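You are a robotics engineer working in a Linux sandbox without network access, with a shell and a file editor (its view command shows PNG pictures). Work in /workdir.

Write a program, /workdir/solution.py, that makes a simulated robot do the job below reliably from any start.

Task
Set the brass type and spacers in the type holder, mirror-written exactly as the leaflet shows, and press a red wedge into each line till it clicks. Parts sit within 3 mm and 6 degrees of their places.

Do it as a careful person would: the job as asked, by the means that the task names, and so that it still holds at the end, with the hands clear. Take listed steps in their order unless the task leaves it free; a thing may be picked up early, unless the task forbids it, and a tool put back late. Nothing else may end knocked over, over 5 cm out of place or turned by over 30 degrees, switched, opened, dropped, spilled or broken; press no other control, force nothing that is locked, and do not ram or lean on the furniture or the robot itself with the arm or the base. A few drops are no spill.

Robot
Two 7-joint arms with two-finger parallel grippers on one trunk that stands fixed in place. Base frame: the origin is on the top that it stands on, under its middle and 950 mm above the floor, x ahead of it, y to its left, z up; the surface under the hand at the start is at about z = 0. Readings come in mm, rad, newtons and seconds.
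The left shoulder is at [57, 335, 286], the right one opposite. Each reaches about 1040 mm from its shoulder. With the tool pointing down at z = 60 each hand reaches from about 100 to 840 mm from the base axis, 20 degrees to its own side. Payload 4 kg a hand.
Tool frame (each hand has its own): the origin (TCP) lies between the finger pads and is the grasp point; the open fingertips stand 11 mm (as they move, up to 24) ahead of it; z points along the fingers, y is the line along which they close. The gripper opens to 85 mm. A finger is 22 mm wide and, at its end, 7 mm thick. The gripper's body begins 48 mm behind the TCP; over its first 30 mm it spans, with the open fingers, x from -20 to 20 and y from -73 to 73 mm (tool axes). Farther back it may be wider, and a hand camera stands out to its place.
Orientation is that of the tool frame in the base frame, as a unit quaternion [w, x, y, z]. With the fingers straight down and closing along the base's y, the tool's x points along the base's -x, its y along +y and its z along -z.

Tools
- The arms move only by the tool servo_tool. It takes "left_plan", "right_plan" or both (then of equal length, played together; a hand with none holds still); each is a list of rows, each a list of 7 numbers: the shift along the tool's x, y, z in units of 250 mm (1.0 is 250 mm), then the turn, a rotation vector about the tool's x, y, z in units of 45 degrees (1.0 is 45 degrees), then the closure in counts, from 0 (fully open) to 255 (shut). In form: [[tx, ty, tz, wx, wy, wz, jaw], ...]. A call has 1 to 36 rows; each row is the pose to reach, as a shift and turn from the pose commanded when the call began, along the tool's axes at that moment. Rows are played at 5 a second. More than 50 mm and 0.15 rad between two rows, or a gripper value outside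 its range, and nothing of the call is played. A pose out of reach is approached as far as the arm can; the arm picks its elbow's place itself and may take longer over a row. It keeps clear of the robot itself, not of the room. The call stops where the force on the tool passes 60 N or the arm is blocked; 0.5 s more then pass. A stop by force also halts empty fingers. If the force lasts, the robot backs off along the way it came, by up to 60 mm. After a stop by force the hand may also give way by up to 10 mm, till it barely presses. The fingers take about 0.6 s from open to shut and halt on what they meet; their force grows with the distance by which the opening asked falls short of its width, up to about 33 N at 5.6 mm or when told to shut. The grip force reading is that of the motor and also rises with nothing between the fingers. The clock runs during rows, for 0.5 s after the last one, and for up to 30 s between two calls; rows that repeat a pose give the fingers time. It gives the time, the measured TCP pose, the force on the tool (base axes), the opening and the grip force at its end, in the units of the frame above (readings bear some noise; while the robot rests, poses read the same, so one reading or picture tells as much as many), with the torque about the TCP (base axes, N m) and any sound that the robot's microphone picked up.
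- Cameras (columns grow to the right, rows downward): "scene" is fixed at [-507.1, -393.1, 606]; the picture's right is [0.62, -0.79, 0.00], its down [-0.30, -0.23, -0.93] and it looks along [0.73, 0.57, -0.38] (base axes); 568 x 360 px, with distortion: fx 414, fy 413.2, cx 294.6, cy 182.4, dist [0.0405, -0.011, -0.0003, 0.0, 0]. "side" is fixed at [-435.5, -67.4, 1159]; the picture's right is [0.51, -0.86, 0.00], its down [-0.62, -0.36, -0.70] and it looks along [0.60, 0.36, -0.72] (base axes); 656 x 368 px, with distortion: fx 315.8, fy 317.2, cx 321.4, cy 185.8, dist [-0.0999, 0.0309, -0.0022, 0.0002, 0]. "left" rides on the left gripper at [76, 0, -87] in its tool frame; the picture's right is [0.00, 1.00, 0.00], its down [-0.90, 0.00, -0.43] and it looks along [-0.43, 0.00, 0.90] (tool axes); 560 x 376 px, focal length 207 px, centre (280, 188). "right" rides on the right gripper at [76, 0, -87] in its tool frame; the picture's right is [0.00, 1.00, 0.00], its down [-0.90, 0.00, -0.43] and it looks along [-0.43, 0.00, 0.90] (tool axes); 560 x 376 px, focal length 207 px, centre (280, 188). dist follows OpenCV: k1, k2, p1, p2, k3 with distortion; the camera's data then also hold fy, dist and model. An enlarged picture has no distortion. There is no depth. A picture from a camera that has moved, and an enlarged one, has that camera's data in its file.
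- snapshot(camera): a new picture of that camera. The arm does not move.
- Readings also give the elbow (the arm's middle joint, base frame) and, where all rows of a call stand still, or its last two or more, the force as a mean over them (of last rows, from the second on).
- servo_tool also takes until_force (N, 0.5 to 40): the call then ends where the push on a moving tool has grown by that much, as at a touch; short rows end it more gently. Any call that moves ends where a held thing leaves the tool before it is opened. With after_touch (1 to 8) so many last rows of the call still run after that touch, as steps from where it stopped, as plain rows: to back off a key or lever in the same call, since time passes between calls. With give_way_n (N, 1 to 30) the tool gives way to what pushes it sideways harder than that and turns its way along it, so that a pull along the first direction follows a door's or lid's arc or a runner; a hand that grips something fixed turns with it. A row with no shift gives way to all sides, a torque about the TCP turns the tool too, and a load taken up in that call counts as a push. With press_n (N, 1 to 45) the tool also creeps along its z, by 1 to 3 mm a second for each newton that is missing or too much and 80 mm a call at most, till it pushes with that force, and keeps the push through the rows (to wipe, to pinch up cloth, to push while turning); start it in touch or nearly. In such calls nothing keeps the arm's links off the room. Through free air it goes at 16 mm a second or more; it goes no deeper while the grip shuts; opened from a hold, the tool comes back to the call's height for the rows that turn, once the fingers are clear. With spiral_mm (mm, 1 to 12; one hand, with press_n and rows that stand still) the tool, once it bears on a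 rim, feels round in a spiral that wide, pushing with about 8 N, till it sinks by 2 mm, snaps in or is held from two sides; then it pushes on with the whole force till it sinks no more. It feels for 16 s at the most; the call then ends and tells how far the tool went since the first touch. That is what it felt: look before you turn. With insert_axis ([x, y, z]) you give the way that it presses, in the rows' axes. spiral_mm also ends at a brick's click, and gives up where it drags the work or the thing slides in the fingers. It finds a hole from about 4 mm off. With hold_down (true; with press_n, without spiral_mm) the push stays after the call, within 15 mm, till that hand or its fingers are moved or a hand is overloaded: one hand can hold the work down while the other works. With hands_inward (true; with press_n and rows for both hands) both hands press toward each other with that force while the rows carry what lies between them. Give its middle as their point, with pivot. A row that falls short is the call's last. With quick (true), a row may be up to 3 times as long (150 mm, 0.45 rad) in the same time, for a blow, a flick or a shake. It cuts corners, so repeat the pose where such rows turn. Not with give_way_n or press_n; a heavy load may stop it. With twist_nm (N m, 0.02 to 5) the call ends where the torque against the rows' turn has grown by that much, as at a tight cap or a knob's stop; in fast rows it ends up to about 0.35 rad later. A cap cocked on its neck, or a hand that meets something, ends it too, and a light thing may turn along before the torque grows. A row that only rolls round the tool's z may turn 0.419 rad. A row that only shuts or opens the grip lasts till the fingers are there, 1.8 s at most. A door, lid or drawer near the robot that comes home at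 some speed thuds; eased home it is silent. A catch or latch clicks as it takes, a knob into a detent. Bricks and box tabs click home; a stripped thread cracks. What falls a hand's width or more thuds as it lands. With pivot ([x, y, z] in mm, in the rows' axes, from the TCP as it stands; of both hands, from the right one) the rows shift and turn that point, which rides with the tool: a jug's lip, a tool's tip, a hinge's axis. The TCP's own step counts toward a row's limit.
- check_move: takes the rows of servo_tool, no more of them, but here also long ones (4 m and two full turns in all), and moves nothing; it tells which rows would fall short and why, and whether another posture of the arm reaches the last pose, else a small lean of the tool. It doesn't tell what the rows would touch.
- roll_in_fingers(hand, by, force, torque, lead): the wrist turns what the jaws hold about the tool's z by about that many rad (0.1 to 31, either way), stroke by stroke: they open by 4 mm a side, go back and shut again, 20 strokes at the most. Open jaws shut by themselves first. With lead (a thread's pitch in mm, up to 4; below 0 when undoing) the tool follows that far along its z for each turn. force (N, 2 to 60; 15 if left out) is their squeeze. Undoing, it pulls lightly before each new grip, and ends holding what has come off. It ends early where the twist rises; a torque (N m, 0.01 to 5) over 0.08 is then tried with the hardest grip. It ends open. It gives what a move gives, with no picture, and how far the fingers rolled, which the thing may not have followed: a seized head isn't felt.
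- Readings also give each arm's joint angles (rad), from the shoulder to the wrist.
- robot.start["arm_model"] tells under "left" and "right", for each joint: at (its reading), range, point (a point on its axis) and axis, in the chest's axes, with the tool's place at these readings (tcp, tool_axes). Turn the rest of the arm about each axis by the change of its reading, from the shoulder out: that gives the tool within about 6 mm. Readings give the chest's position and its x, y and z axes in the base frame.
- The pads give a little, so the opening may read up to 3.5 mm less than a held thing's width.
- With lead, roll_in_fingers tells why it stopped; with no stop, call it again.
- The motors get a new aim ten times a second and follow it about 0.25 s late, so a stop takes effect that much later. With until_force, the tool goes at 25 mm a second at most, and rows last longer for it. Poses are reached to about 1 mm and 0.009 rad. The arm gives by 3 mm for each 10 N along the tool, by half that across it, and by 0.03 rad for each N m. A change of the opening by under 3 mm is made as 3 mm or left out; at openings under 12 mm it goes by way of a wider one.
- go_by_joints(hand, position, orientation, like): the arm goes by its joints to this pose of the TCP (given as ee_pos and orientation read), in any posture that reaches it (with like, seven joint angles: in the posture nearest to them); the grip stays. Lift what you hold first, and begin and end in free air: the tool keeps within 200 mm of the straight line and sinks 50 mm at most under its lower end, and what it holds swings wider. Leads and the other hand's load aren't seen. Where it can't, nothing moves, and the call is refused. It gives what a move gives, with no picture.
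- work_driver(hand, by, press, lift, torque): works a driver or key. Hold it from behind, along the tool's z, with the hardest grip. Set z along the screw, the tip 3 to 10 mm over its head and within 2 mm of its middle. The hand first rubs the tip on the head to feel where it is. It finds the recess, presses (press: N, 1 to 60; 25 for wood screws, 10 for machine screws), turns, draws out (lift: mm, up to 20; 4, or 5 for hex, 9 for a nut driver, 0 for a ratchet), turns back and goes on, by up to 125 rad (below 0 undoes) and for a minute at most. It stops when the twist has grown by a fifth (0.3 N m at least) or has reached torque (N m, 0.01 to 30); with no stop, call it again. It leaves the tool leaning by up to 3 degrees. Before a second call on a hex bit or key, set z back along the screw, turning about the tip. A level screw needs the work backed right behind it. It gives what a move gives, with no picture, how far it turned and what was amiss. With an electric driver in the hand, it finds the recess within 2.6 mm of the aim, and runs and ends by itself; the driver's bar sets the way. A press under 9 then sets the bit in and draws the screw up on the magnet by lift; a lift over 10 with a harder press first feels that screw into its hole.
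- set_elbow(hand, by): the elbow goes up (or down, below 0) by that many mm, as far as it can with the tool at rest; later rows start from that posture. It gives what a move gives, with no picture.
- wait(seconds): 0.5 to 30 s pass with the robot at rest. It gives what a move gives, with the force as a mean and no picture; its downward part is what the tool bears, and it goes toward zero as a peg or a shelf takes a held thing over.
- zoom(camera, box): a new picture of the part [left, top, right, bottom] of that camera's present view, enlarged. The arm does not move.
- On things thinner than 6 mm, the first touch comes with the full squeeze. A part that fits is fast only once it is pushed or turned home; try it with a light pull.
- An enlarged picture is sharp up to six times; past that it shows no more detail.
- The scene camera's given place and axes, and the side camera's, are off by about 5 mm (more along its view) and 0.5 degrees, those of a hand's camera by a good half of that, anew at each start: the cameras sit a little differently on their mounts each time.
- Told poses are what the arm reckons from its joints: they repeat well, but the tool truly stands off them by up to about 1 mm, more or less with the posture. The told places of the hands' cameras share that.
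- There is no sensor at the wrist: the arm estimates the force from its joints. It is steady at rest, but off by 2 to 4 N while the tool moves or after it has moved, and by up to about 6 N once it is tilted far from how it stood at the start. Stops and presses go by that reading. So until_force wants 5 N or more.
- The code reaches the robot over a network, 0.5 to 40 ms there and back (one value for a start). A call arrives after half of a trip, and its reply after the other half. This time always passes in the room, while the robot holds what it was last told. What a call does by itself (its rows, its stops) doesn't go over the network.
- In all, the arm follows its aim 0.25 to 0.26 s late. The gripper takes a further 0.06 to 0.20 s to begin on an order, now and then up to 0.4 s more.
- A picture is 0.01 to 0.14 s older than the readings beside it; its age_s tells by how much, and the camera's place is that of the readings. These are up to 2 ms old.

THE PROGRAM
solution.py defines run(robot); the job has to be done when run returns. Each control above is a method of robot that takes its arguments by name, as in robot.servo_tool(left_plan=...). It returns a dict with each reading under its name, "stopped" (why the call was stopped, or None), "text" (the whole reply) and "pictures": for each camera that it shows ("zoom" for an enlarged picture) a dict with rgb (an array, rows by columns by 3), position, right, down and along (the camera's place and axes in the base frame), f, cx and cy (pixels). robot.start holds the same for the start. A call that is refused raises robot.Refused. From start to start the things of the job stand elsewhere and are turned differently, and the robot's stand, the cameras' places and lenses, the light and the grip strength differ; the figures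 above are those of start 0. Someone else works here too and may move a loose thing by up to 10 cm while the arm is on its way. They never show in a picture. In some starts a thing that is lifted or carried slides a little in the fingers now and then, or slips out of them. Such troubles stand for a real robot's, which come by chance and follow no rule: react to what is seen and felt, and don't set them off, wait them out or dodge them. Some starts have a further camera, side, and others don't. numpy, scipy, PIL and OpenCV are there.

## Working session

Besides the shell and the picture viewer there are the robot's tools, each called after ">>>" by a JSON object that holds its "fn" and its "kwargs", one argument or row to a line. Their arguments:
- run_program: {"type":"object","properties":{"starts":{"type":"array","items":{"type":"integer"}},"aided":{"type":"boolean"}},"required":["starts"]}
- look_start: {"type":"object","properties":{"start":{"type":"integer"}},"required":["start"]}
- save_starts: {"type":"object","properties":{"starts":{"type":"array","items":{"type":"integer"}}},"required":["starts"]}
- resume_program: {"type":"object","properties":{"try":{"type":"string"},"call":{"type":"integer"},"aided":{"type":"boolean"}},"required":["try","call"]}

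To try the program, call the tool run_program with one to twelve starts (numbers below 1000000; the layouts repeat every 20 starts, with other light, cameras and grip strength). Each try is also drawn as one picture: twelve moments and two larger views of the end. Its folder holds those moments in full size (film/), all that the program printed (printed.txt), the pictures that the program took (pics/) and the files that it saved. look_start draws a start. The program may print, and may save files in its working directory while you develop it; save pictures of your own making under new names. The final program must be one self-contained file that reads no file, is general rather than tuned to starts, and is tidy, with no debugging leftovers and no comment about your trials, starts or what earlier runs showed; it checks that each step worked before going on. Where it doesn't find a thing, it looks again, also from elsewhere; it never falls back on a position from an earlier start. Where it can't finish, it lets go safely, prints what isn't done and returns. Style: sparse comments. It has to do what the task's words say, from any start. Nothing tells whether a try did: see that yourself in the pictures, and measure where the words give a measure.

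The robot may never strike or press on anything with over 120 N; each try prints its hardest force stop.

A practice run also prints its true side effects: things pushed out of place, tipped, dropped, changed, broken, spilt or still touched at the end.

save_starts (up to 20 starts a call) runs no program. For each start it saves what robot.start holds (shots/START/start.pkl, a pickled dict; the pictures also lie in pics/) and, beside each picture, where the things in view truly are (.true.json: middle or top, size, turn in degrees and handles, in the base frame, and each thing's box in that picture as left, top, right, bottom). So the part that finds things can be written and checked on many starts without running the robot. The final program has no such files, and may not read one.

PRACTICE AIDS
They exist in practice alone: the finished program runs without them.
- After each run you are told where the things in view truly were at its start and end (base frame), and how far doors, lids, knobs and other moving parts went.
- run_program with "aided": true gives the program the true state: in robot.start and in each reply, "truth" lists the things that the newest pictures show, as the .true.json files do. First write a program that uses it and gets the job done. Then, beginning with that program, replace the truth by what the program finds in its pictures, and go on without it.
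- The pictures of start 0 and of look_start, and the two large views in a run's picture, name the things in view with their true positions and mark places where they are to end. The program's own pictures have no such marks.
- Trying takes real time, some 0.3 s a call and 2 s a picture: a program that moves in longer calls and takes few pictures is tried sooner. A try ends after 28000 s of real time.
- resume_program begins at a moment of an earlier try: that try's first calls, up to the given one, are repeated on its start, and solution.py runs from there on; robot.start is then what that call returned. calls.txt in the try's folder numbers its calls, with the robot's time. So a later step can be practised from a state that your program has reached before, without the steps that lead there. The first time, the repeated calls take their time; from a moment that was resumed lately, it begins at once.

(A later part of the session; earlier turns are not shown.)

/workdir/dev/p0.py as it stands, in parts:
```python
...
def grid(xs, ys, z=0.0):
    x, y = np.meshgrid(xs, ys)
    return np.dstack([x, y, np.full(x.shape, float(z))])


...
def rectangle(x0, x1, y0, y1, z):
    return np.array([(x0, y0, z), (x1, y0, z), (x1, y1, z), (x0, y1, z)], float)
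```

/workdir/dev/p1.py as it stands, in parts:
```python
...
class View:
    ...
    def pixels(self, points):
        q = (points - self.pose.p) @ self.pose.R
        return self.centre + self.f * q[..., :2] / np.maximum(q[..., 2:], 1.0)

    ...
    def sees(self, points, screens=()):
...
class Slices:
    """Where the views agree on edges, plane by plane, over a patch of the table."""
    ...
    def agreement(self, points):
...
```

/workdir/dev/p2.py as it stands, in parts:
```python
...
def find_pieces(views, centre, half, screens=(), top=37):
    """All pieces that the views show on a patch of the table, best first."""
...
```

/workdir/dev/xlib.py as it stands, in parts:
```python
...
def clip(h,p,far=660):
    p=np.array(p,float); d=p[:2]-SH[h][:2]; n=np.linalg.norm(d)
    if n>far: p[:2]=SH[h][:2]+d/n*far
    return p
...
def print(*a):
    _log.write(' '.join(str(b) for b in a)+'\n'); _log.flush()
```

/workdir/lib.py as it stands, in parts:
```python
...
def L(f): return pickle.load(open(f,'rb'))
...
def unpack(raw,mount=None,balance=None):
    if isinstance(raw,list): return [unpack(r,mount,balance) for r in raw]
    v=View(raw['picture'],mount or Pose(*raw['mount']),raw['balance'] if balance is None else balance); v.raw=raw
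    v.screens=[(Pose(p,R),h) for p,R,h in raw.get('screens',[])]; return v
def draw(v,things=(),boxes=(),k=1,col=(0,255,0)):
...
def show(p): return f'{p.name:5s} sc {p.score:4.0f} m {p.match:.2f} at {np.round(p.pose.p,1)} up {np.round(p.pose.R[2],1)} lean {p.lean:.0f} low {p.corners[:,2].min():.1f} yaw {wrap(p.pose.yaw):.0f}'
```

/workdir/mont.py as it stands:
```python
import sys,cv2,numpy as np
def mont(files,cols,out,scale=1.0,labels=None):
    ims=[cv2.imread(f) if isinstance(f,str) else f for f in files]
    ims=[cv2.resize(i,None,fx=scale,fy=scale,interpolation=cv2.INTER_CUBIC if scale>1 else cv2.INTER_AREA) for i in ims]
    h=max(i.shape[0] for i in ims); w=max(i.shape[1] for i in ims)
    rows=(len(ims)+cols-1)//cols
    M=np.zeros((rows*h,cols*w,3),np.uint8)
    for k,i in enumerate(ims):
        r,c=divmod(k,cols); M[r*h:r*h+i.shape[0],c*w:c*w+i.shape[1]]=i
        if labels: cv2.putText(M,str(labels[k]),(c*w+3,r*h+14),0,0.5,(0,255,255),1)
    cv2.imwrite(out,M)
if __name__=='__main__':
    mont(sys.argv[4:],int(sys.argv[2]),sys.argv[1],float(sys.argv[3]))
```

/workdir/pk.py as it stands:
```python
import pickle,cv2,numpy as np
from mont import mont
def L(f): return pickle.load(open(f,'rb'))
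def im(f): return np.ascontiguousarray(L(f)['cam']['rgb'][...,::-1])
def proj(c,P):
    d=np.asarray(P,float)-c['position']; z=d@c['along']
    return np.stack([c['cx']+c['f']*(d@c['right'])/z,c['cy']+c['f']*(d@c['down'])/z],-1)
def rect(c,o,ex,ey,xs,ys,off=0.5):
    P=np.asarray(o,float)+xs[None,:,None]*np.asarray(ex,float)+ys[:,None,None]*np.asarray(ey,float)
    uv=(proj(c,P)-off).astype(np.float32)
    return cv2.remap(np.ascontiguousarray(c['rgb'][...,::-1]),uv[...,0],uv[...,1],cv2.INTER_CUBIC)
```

```bash
cd /workdir && cat dev/dbg.py dev/e4.py lib.py t_find.py; ls runs shots | head -80
```

```text
import pickle as _pickle, time as _time, traceback as _tb
np.set_printoptions(precision=2, suppress=True, linewidth=250)
_log = open('log.txt', 'a'); _t0 = _time.time(); _count = [0]
def log(*a):
    _log.write('[%d %.0f] ' % (_count[0], _time.time() - _t0) + ' '.join('%.2f' % b if isinstance(b, (float, np.floating)) else str(b) for b in a) + '\n'); _log.flush()
def keep(name, thing):
    _pickle.dump(thing, open(name + '.pkl', 'wb'))
def pack(views):
    return [v.raw for v in views]
_view_init = View.__init__
def _init(self, picture, mount, balance=1.0):
    _view_init(self, picture, mount, balance); self.raw = dict(picture=picture, mount=(mount.p, mount.R), balance=balance, call=_count[0])
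View.__init__ = _init
_picture = Arm.picture
def _pic(self, points):
    v = _picture(self, points); v.raw.update(screens=[(p.p, p.R, h) for p, h in v.screens], hand=(self.pose.p, self.pose.R), gap=self.gap)
    keep('view%04d' % _count[0], v.raw); return v
Arm.picture = _pic
class Spy:
    def __init__(self, robot): self._r = robot; self.start = robot.start; self.Refused = robot.Refused
    def __getattr__(self, name):
        def call(**kw):
            _count[0] += 1; r = getattr(self._r, name)(**kw)
            if 'left_ee_pos' in r:
                odd = [l for l in r['text'].split('\n') if not l.startswith(('left_', 'right_', 'chest', 'clock', 'truth', 'left joints', 'right joints'))]
                with open('moves.txt', 'a') as f: f.write(f"{_count[0]} {name} {len(kw.get('left_plan', []))} t {r['clock']} p {r['left_ee_pos']} F {r['left_ft_force']} w {r['left_grip_width']} j {r['left_joint angles']} el {r['left_elbow']} {odd or ''}\n")
                if odd and name == 'servo_tool' and not any('as much as was asked' in l for l in odd): log('TEXT', odd)
            return r
        return call
GOOD=0.6
def run(robot):
    truth=robot.start['truth']; keep('truth',truth)
    job=Job(Spy(robot)); job.clear_the_way(); job.find_holder(); keep('cal',pack(job.calibrate_camera()))
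    a=job.anchor; views=[]
    for d in ((-70,-165),(-70,-325),(115,-325),(115,-165),(115,-5)):
        views+=job.scan(a+d,(112,90),job.SURVEY_HEIGHT,70)
    keep('survey',dict(views=pack(views),anchor=a,holder=(job.holder.pose.p,job.holder.pose.R)))
    P=find_pieces(views,a+[0,-240],(160,170))
    spots=[p.pose.p for p in P if not(p.shape.glyph and p.upright and p.score>70) and p.match>0.38]
    spots+=[np.array(t['centre']) for t in truth if t['tilt']>3 and all(np.linalg.norm(s[:2]-t['centre'][:2])>10 for s in spots)]
    for p in P: log(p.name,p.score,p.match,p.pose.p,p.pose.R[2])
    for k,s in enumerate(spots[:12]):
        keep('near%d'%k,dict(views=pack(job.scan(s,(32,26),job.LOOK_HEIGHT,65)),spot=s))
import sys,pickle,time,glob,os
os.environ['OPENBLAS_NUM_THREADS']='1'
for f in('p0','p1','p2','p3','p4','p5'):
    if os.path.exists(f'/workdir/dev/{f}.py'): exec(compile(open(f'/workdir/dev/{f}.py').read(),f'dev/{f}.py','exec'))
from mont import mont
cv2.setNumThreads(1)
np.set_printoptions(precision=2,suppress=True,linewidth=220)
def L(f): return pickle.load(open(f,'rb'))
def log(*a): print(*['%.2f'%b if isinstance(b,(float,np.floating)) else b for b in a])
def unpack(raw,mount=None,balance=None):
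    if isinstance(raw,list): return [unpack(r,mount,balance) for r in raw]
    v=View(raw['picture'],mount or Pose(*raw['mount']),raw['balance'] if balance is None else balance); v.raw=raw
    v.screens=[(Pose(p,R),h) for p,R,h in raw.get('screens',[])]; return v
def draw(v,things=(),boxes=(),k=1,col=(0,255,0)):
    I=np.ascontiguousarray(v.raw['picture']['rgb'][...,::-1]); I=cv2.resize(I,None,fx=k,fy=k,interpolation=cv2.INTER_CUBIC)
    for t in things:
        p=t.pose(t.shape.outline(t.pose.inv()(v.pose.p))[0]); p=p[v.sees(p)]
        for u in (v.pixels(p)+.5)*k-.5: cv2.circle(I,tuple(np.int32(u*16)),10,col,-1,cv2.LINE_AA,4)
    for P,h in boxes:
        c=P(np.vstack([rectangle(-h[0],h[0],-h[1],h[1],z) for z in(-h[2],h[2])])); u=np.int32((v.pixels(c)+.5)*k)
        for a,b in [(i,(i+1)%4) for i in range(4)]+[(4+i,4+(i+1)%4) for i in range(4)]+[(i,i+4) for i in range(4)]: cv2.line(I,tuple(u[a]),tuple(u[b]),(255,255,0),1)
    return I
def show(p): return f'{p.name:5s} sc {p.score:4.0f} m {p.match:.2f} at {np.round(p.pose.p,1)} up {np.round(p.pose.R[2],1)} lean {p.lean:.0f} low {p.corners[:,2].min():.1f} yaw {wrap(p.pose.yaw):.0f}'
import sys,pickle,time,glob,os
os.environ['OPENBLAS_NUM_THREADS']='1'
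for f in('p0','p1','p2'): exec(open(f'dev/{f}.py').read())
from pk import L,mont
cv2.setNumThreads(1)
np.set_printoptions(precision=1,suppress=True,linewidth=200)
def one(d):
    mp,mR,hp,hR=pickle.load(open('mounts.pkl','rb'))[d]; M=Pose(mp,mR)
    c0=L(f'{d}/cal0.pkl'); v=View(c0['cam'],M); g=v.sample(v.rgb,Pose(hp,hR)(grid(np.arange(-70,70,2),np.arange(-8,8),25))).mean((0,1)); bal=g.mean()/g
    pics=[L(f) for f in sorted(glob.glob(f'{d}/t?_?.pkl'))]
    views=[View(p['cam'],M,bal) for p in pics]
    tr={(t['name'],tuple(t['centre'])):t for p in pics for t in p['truth'] if 'holder' not in t['name']}
    t=time.time(); P=find_pieces(views,hp+[0,-240,0],(150,160)); o=[f'{d} {time.time()-t:.1f}s bal {bal*100}']
    for p in P:
        m=[t for t in tr.values() if np.linalg.norm(np.array(t['centre'][:2])-p.pose.p[:2])<6]
        s=f'{p.name:5s} sc {p.score:4.0f} m {p.match:.2f} at {p.pose.p} up {p.pose.R[2]} lean {p.lean:.0f} low {p.corners[:,2].min():.1f} yaw {p.pose.yaw:.0f}'
        if m:
            t=m[0]; del tr[(t['name'],tuple(t['centre']))]; n=t['name'].split()[-1].upper() if 'letter' in t['name'] else t['name'].split()[0]
            ok=n==p.name and abs(np.degrees(np.arccos(p.pose.R[2,2] if p.shape.glyph else abs(p.pose.R[2,2])))-t['tilt'])<6 and (t['tilt']>45 or abs(wrap((p.pose.yaw-t['yaw'])*(2 if n in('O','I','N','wide','thin') else 1)))<8)
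            if ok and p.match>0.6 and not V: continue
            s+=f" | {'ok' if ok else 'BAD'} {n} {t['centre']} yaw {t['yaw']} tilt {t['tilt']}"
        elif p.match>0.6 and p.lean<4 and not V: o[0]+=' '+p.name; continue
        o.append('   '+s)
    o+=[f"   MISSED {t['name']} {t['centre']} tilt {t['tilt']}" for t in tr.values()]
    return '\n'.join(o)
V=len(sys.argv)>1
if __name__=='__main__':
    from multiprocessing import Pool
    for r in Pool(2).imap(one,sys.argv[1:] or sorted(glob.glob('runs/005*'))): print(r)
runs:
002_start0
003_start0
004_start0
004_start14
005_start1
005_start13
005_start15
005_start17
005_start18
005_start19
005_start2
005_start3
005_start4
005_start6
005_start8
005_start9
006_start3
007_start14
007_start2

shots:
0
1
10
11
12
13
14
15
16
17
18
19
2
3
4
5
6
7
8
9
```

View /workdir/runs/007_start14/film.png

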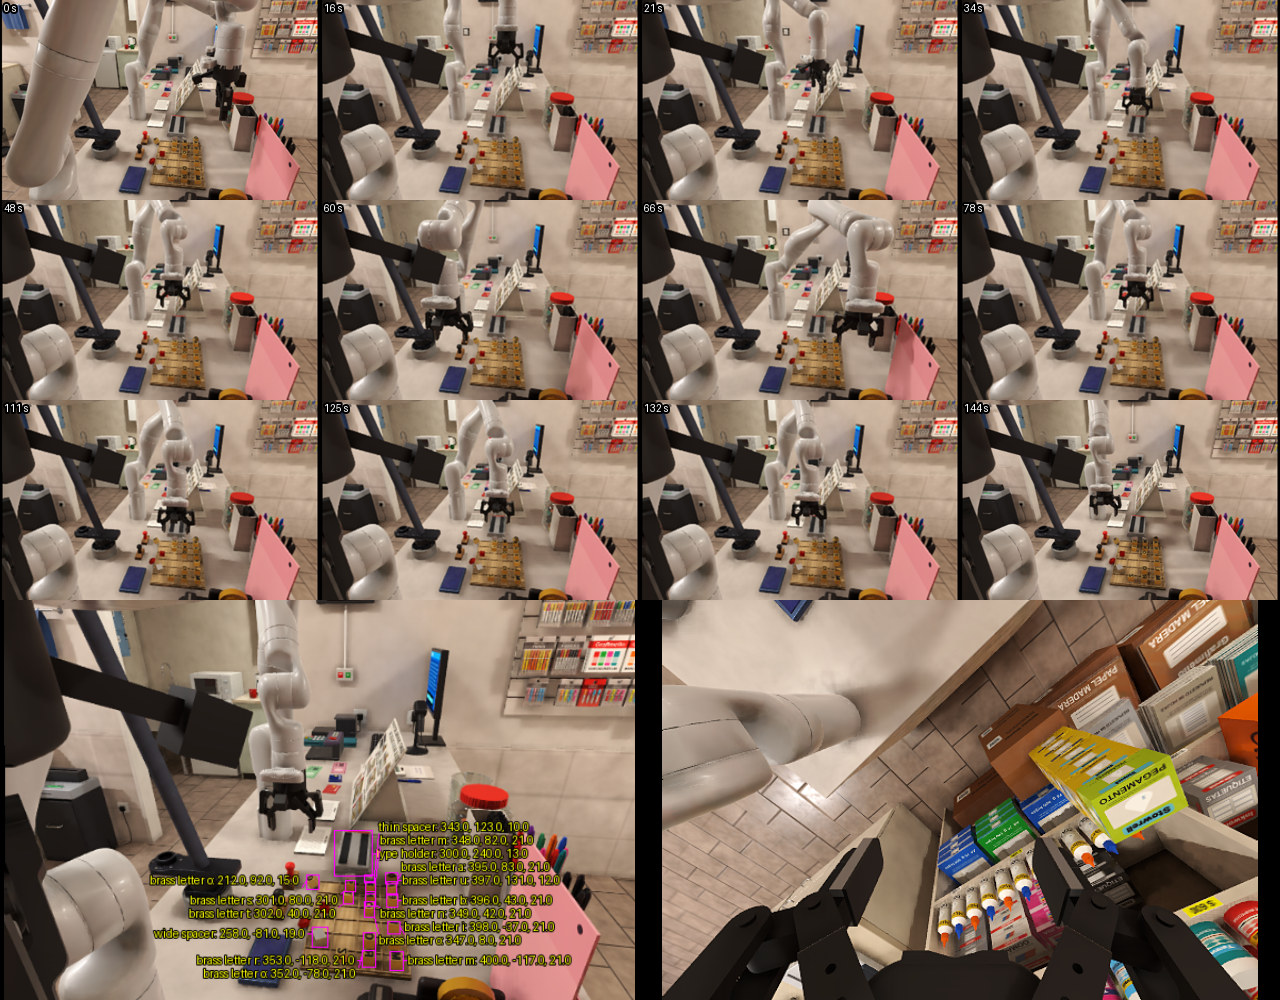

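```bash
cd /workdir && cat mont.py; ls runs/007_start14 | tr '\n' ' ' | cut -c1-900; echo; cut -c1-200 runs/007_start14/log.txt | head -40; tail -3 runs/007_start14/calls.txt | cut -c1-200
```

```text
import sys,cv2,numpy as np
def mont(files,cols,out,scale=1.0,labels=None):
    ims=[cv2.imread(f) if isinstance(f,str) else f for f in files]
    ims=[cv2.resize(i,None,fx=scale,fy=scale,interpolation=cv2.INTER_CUBIC if scale>1 else cv2.INTER_AREA) for i in ims]
    h=max(i.shape[0] for i in ims); w=max(i.shape[1] for i in ims)
    rows=(len(ims)+cols-1)//cols
    M=np.zeros((rows*h,cols*w,3),np.uint8)
    for k,i in enumerate(ims):
        r,c=divmod(k,cols); M[r*h:r*h+i.shape[0],c*w:c*w+i.shape[1]]=i
        if labels: cv2.putText(M,str(labels[k]),(c*w+3,r*h+14),0,0.5,(0,255,255),1)
    cv2.imwrite(out,M)
if __name__=='__main__':
    mont(sys.argv[4:],int(sys.argv[2]),sys.argv[1],float(sys.argv[3]))
cal.pkl calls.txt film film.png log.txt moves.txt near0.pkl near1.pkl near2.pkl near3.pkl near4.pkl pics printed.txt solution.py survey.pkl truth.pkl view0006.pkl view0009.pkl view0011.pkl view0013.pkl view0015.pkl view0017.pkl view0019.pkl view0021.pkl view0023.pkl view0025.pkl view0027.pkl view0029.pkl view0031.pkl view0033.pkl view0035.pkl view0037.pkl view0039.pkl view0041.pkl view0043.pkl view0045.pkl view0047.pkl view0049.pkl view0051.pkl view0053.pkl view0055.pkl view0057.pkl view0059.pkl view0061.pkl view0063.pkl view0065.pkl view0067.pkl view0069.pkl view0071.pkl view0073.pkl view0075.pkl view0077.pkl view0079.pkl view0081.pkl view0083.pkl view0085.pkl view0087.pkl view0089.pkl view0091.pkl view0093.pkl view0095.pkl view0097.pkl view0099.pkl view0101.pkl view0103.pkl 

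[1 2] TEXT ["right joints allow a turn about the tool's z of: [6.283, -0.698]"]
[2 4] TEXT ["left joints allow a turn about the tool's z of: [6.109, -0.873]"]
[3 10] TEXT ["right joints allow a turn about the tool's z of: [4.712, -2.443]"]
[4 18] TEXT ["left joints allow a turn about the tool's z of: [3.316, -2.618]"]
[5 25] TEXT ["left joints allow a turn about the tool's z of: [1.92, -4.014]"]
[6 27] holder 0.85 [300. 238.   0.] -92.00
[8 35] TEXT ["left joints allow a turn about the tool's z of: [0.698, -5.236]"]
[10 41] TEXT ["left joints allow a turn about the tool's z of: [2.269, -3.84]"]
[12 46] TEXT ["left joints allow a turn about the tool's z of: [4.189, -1.92]"]
[14 52] TEXT ["left joints allow a turn about the tool's z of: [5.585, -0.524]"]
[16 57] TEXT ["left joints allow a turn about the tool's z of: [6.283, -2.618]"]
[18 63] TEXT ["left joints allow a turn about the tool's z of: [5.411, -4.363]"]
[20 69] TEXT ["left joints allow a turn about the tool's z of: [3.665, -5.934]"]
[22 75] TEXT ["left joints allow a turn about the tool's z of: [2.269, -6.283]"]
[23 76] mount [-0.58 -0.05 -0.86] [-0.2   0.22  0.02] holder [299.63 239.27  -0.01] -89.90 match 0.88 grey [192.51 180.52 174.02]
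[24 82] TEXT ["left joints allow a turn about the tool's z of: [3.665, -3.84]"]
[26 86] TEXT ["left joints allow a turn about the tool's z of: [3.665, -3.84]"]
[28 89] TEXT ["left joints allow a turn about the tool's z of: [4.189, -3.491]"]
[30 92] TEXT ["left joints allow a turn about the tool's z of: [4.363, -3.491]"]
[32 96] TEXT ["left joints allow a turn about the tool's z of: [3.665, -4.712]"]
[34 99] TEXT ["left joints allow a turn about the tool's z of: [3.316, -4.363]"]
[36 103] TEXT ["left joints allow a turn about the tool's z of: [3.665, -3.84]"]
[38 106] TEXT ["left joints allow a turn about the tool's z of: [4.014, -4.014]"]
[40 112] TEXT ["left joints allow a turn about the tool's z of: [2.967, -4.538]"]
[42 115] TEXT ["left joints allow a turn about the tool's z of: [2.967, -4.189]"]
[44 120] TEXT ["left joints allow a turn about the tool's z of: [3.316, -4.363]"]
[46 122] TEXT ["left joints allow a turn about the tool's z of: [3.491, -4.712]"]
[48 126] TEXT ["left joints allow a turn about the tool's z of: [3.142, -5.236]"]
[50 129] TEXT ["left joints allow a turn about the tool's z of: [2.967, -4.887]"]
[52 132] TEXT ["left joints allow a turn about the tool's z of: [3.491, -4.887]"]
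[54 134] TEXT ["left joints allow a turn about the tool's z of: [3.665, -3.84]"]
[56 137] TEXT ["left joints allow a turn about the tool's z of: [2.967, -5.76]"]
[58 140] TEXT ["left joints allow a turn about the tool's z of: [2.967, -5.585]"]
[60 144] TEXT ["left joints allow a turn about the tool's z of: [3.491, -4.014]"]
[62 147] TEXT ["left joints allow a turn about the tool's z of: [3.491, -4.189]"]
[63 171] M 181.15 0.74 [ 399.35 -117.73   20.14] [-0.01  0.01  1.  ]
[63 171] B 169.50 0.73 [395.4   42.19  19.85] [-0.01  0.01  1.  ]
[63 171] O 160.79 0.68 [351.27 -78.85  19.85] [-0.  0.  1.]
[63 171] A 159.62 0.69 [394.27  82.19  19.83] [-0.01  0.    1.  ]
[63 171] E 157.80 0.68 [396.5    2.15  19.8 ] [0.   0.01 1.  ]
101 142.7 s zoom
102 144.3 s servo_tool
103 144.3 s zoom
```

```bash
cd /workdir && sed -i "s/'left joints', 'right joints'/'left joints', 'right joints'/" dev/dbg.py && grep -n "left joints" dev/dbg.py | cut -c1-80; cat > t2.py <<'E'
from lib import *
d='runs/007_start14'; s=L(d+'/survey.pkl'); V=unpack(s['views']); a=s['anchor']
t=time.time(); P=find_pieces(V,a+[0,-240],(160,170)); print(time.time()-t)
for p in P: print(show(p))
mont([draw(V[i],P,k=1.3) for i in (0,4,9,13)],2,'v/a.png')
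for t in L(d+'/truth.pkl'): print(t['name'],t['centre'],t['yaw'],t['tilt'])
E
python t2.py
```

```text
27:                odd = [l for l in r['text'].split('\n') if not l.startswith((
23.518757104873657
M     sc  181 m 0.74 at [ 399.4 -117.7   20.1] up [-0.  0.  1.] lean 1 low 9.2 yaw -88
B     sc  169 m 0.73 at [395.4  42.2  19.8] up [-0.  0.  1.] lean 1 low 9.0 yaw -89
O     sc  161 m 0.68 at [351.3 -78.8  19.9] up [-0.  0.  1.] lean 0 low 9.0 yaw -89
A     sc  160 m 0.69 at [394.3  82.2  19.8] up [-0.  0.  1.] lean 1 low 9.0 yaw -88
E     sc  158 m 0.68 at [396.5   2.2  19.8] up [0. 0. 1.] lean 0 low 9.0 yaw -89
R     sc  155 m 0.72 at [ 352.3 -118.9   19.9] up [-0.  0.  1.] lean 0 low 9.0 yaw -89
M     sc  149 m 0.65 at [347.3  81.   20.1] up [-0.  0.  1.] lean 0 low 9.2 yaw -89
O     sc  148 m 0.64 at [347.2   7.8  19.9] up [0. 0. 1.] lean 0 low 9.2 yaw 0
S     sc  143 m 0.68 at [300.3  79.8  20. ] up [ 0. -0.  1.] lean 0 low 9.2 yaw -89
L     sc  140 m 0.65 at [398.2 -77.8  20.4] up [-0.  0.  1.] lean 0 low 9.6 yaw -88
N     sc  140 m 0.66 at [348.4  41.   20.1] up [-0.  0.  1.] lean 0 low 9.3 yaw -89
U     sc  139 m 0.65 at [396.4 131.   10.7] up [-0. -0.  1.] lean 1 low -0.2 yaw -55
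2     sc  135 m 0.72 at [ 304.8 -120.1   19.7] up [0. 0. 1.] lean 0 low 8.9 yaw 92
T     sc  129 m 0.68 at [301.4  39.8  20. ] up [-0.  0.  1.] lean 0 low 9.3 yaw -89
I     sc  123 m 0.66 at [397.2 -37.6  20.1] up [-0.  0.  1.] lean 1 low 9.2 yaw -88
wide  sc   61 m 0.67 at [257.3 -81.8  18.4] up [ 0.  0. -1.] lean 2 low 8.1 yaw -62
thin  sc   30 m 0.52 at [342.6 122.4  10.5] up [ 0. -0. -1.] lean 2 low 0.3 yaw -118
wedge sc   28 m 0.53 at [255.4  -1.1  20. ] up [0. 0. 1.] lean 1 low 9.2 yaw -90
wedge sc   23 m 0.42 at [223.7 -37.7   9.1] up [-0.  0. -1.] lean 2 low -2.0 yaw -5
L     sc   11 m 0.38 at [300.7  65.5  22.7] up [ 0.  0. -1.] lean 1 low 9.9 yaw -90
type holder [300.0, 240.0, 13.0] -90.0 0
brass letter u [397.0, 131.0, 12.0] -55.0 0
brass letter r [353.0, -118.0, 21.0] -89.0 0
brass letter b [396.0, 43.0, 21.0] -89.0 0
brass letter a [395.0, 83.0, 21.0] -89.0 0
brass letter n [349.0, 42.0, 21.0] -89.0 0
brass letter i [398.0, -37.0, 21.0] -89.0 0
brass letter s [301.0, 80.0, 21.0] -89.0 0
brass letter m [400.0, -117.0, 21.0] -89.0 0
brass letter o [212.0, 92.0, 15.0] -82.0 28
wide spacer [258.0, -81.0, 19.0] 118.0 0
brass letter t [302.0, 40.0, 21.0] -89.0 0
brass letter o [347.0, 8.0, 21.0] -179.0 0
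brass letter m [348.0, 82.0, 21.0] -89.0 0
brass letter o [352.0, -78.0, 21.0] -89.0 0
thin spacer [343.0, 123.0, 10.0] 62.0 0
```

View /workdir/v/a.png

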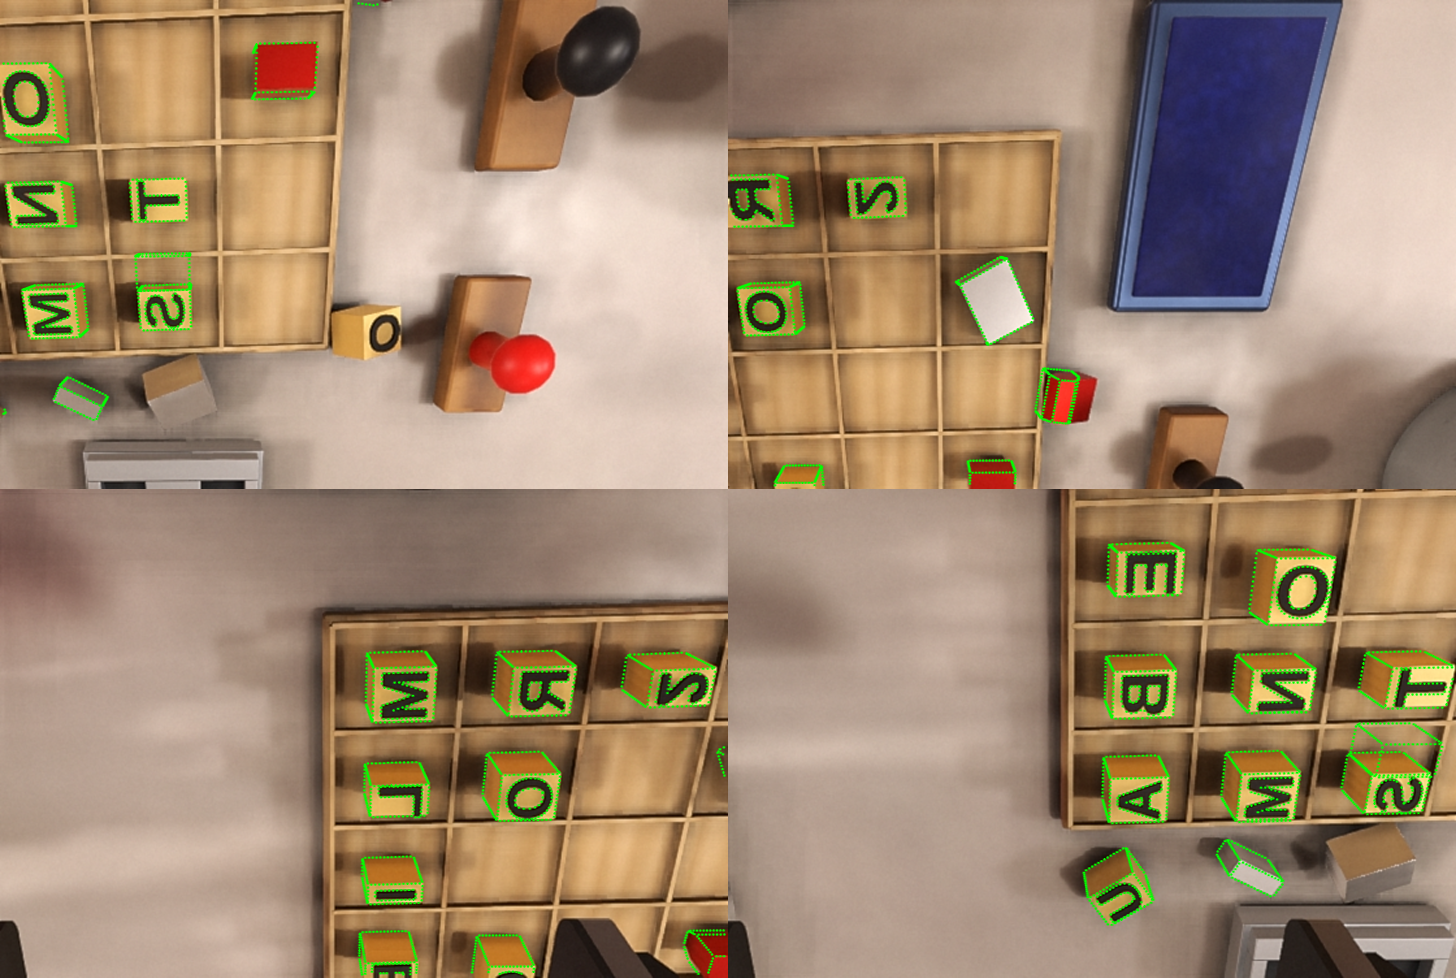

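```bash
cd /workdir && cat > t3.py <<'E'
from lib import *
def edge_cloud(self, heights=np.arange(0, 84, 2.0), th=0.6):
    xs, ys = (np.arange(c - h, c + h, 1.0) for c, h in zip(self.centre, self.half))
    strength = np.array([np.linalg.norm(self.agreement(grid(xs, ys, z)), axis=2) for z in heights])
    around = np.array([cv2.GaussianBlur(np.maximum(s-0.3,0) ** 2, (0, 0), 2.0) for s in strength])
    best = around.argmax(0)
    top = np.take_along_axis(strength, best[None], 0)[0]
    keep = (top > th) & (around.max(0) > 0.02)
    pts = np.dstack([grid(xs, ys)[..., :2], heights[best]])
    return pts[keep]
def plot(P,c,half,k=3):
    I=np.full((int(2*half[0]*k),int(2*half[1]*k),3),255,np.uint8)
    col=cv2.applyColorMap(np.uint8(np.clip(P[:,2]*3.4,0,255))[:,None],cv2.COLORMAP_TURBO)[:,0]
    for p,cc in zip(P,col):
        u=(int((c[1]+half[1]-p[1])*k),int((c[0]+half[0]-p[0])*k)); cv2.rectangle(I,u,(u[0]+k-1,u[1]+k-1),cc.tolist(),-1)
    for z in range(0,75,5): cv2.putText(I,str(z),(5+z*6,15),0,0.5,cv2.applyColorMap(np.uint8([[z*3.4]]),cv2.COLORMAP_TURBO)[0,0].tolist(),2)
    return I
if __name__=='__main__':
    d='runs/007_start14'; s=L(d+'/survey.pkl'); V=unpack(s['views']); a=s['anchor']
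    c=a+[20,-160]; half=(210,260); t=time.time()
    S=Slices(V,c,half); P=edge_cloud(S); print(time.time()-t,len(P))
    cv2.imwrite('v/a.png',plot(P,c,half,2))
E
python t3.py
```

```text
11.840939283370972 20546
```

View /workdir/v/a.png

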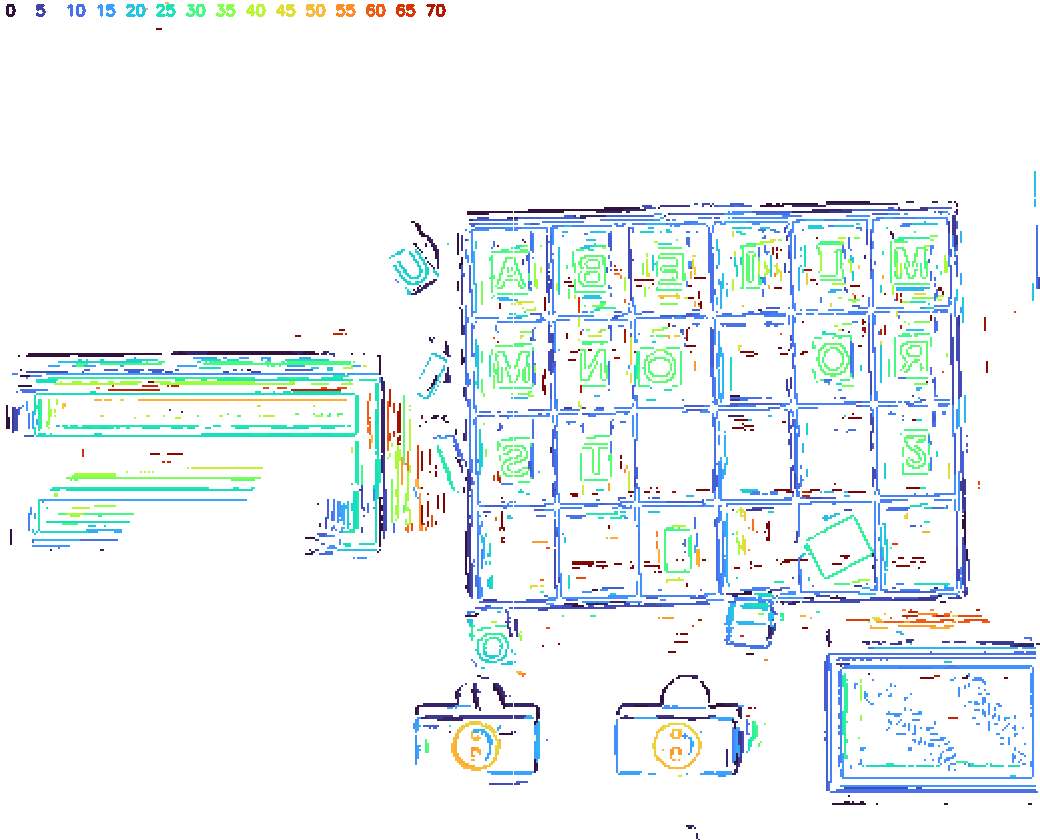

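```bash
cd /workdir && cat > t3.py <<'E'
from lib import *
from scipy.spatial import cKDTree
def edge_cloud(self, top=72, th=0.55):
    xs, ys = (np.arange(c - h, c + h, 1.0) for c, h in zip(self.centre, self.half))
    points, merit = [], []
    for z in np.arange(0, top, 2.0):
        plane = grid(xs, ys, z)
        field = self.agreement(plane)
        strength = np.hypot(field[...,0],field[...,1])
        support = cv2.GaussianBlur(np.maximum(strength - 0.4, 0), (0, 0), 2.5)
        keep = strength > th
        points.append(plane[keep]); merit.append((strength + 3 * support)[keep])
    points, merit = np.vstack(points), np.concatenate(merit)
    wins, votes = np.zeros((2, len(points)))
    for view in self.views:
        seen = view.sees(points)
        col, row = np.int32(view.pixels(points[seen]) + 0.5).T
        best = np.zeros(view.size[::-1], np.float32)
        np.maximum.at(best, (row, col), merit[seen])
        wins[seen] += merit[seen] > 0.85 * cv2.dilate(best, np.ones((3, 3)))[row, col]
        votes += seen
    points = points[(votes >= 3) & (wins > 0.7 * votes)]
    return points[cKDTree(points).query_ball_point(points, 5, return_length=True) > 7]
def plot(P,c,half,k=3):
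    P=P[np.argsort(P[:,2])]
    I=np.full((int(2*half[0]*k),int(2*half[1]*k),3),255,np.uint8)
    col=cv2.applyColorMap(np.uint8(np.clip(P[:,2]*3.4,0,255))[:,None],cv2.COLORMAP_TURBO)[:,0]
    for p,cc in zip(P,col):
        u=(int((c[1]+half[1]-p[1])*k),int((c[0]+half[0]-p[0])*k)); cv2.rectangle(I,u,(u[0]+k-1,u[1]+k-1),cc.tolist(),-1)
    for z in range(0,75,5): cv2.putText(I,str(z),(5+z*6,15),0,0.5,cv2.applyColorMap(np.uint8([[z*3.4]]),cv2.COLORMAP_TURBO)[0,0].tolist(),2)
    return I
if __name__=='__main__':
    d='runs/007_start14'; s=L(d+'/survey.pkl'); V=unpack(s['views']); a=s['anchor']
    c=a+[20,-160]; half=(210,260); t=time.time()
    S=Slices(V,c,half); P=edge_cloud(S); print(time.time()-t,len(P))
    cv2.imwrite('v/a.png',plot(P,c,half,2))
E
python t3.py
```

```text
14.479311227798462 33637
```

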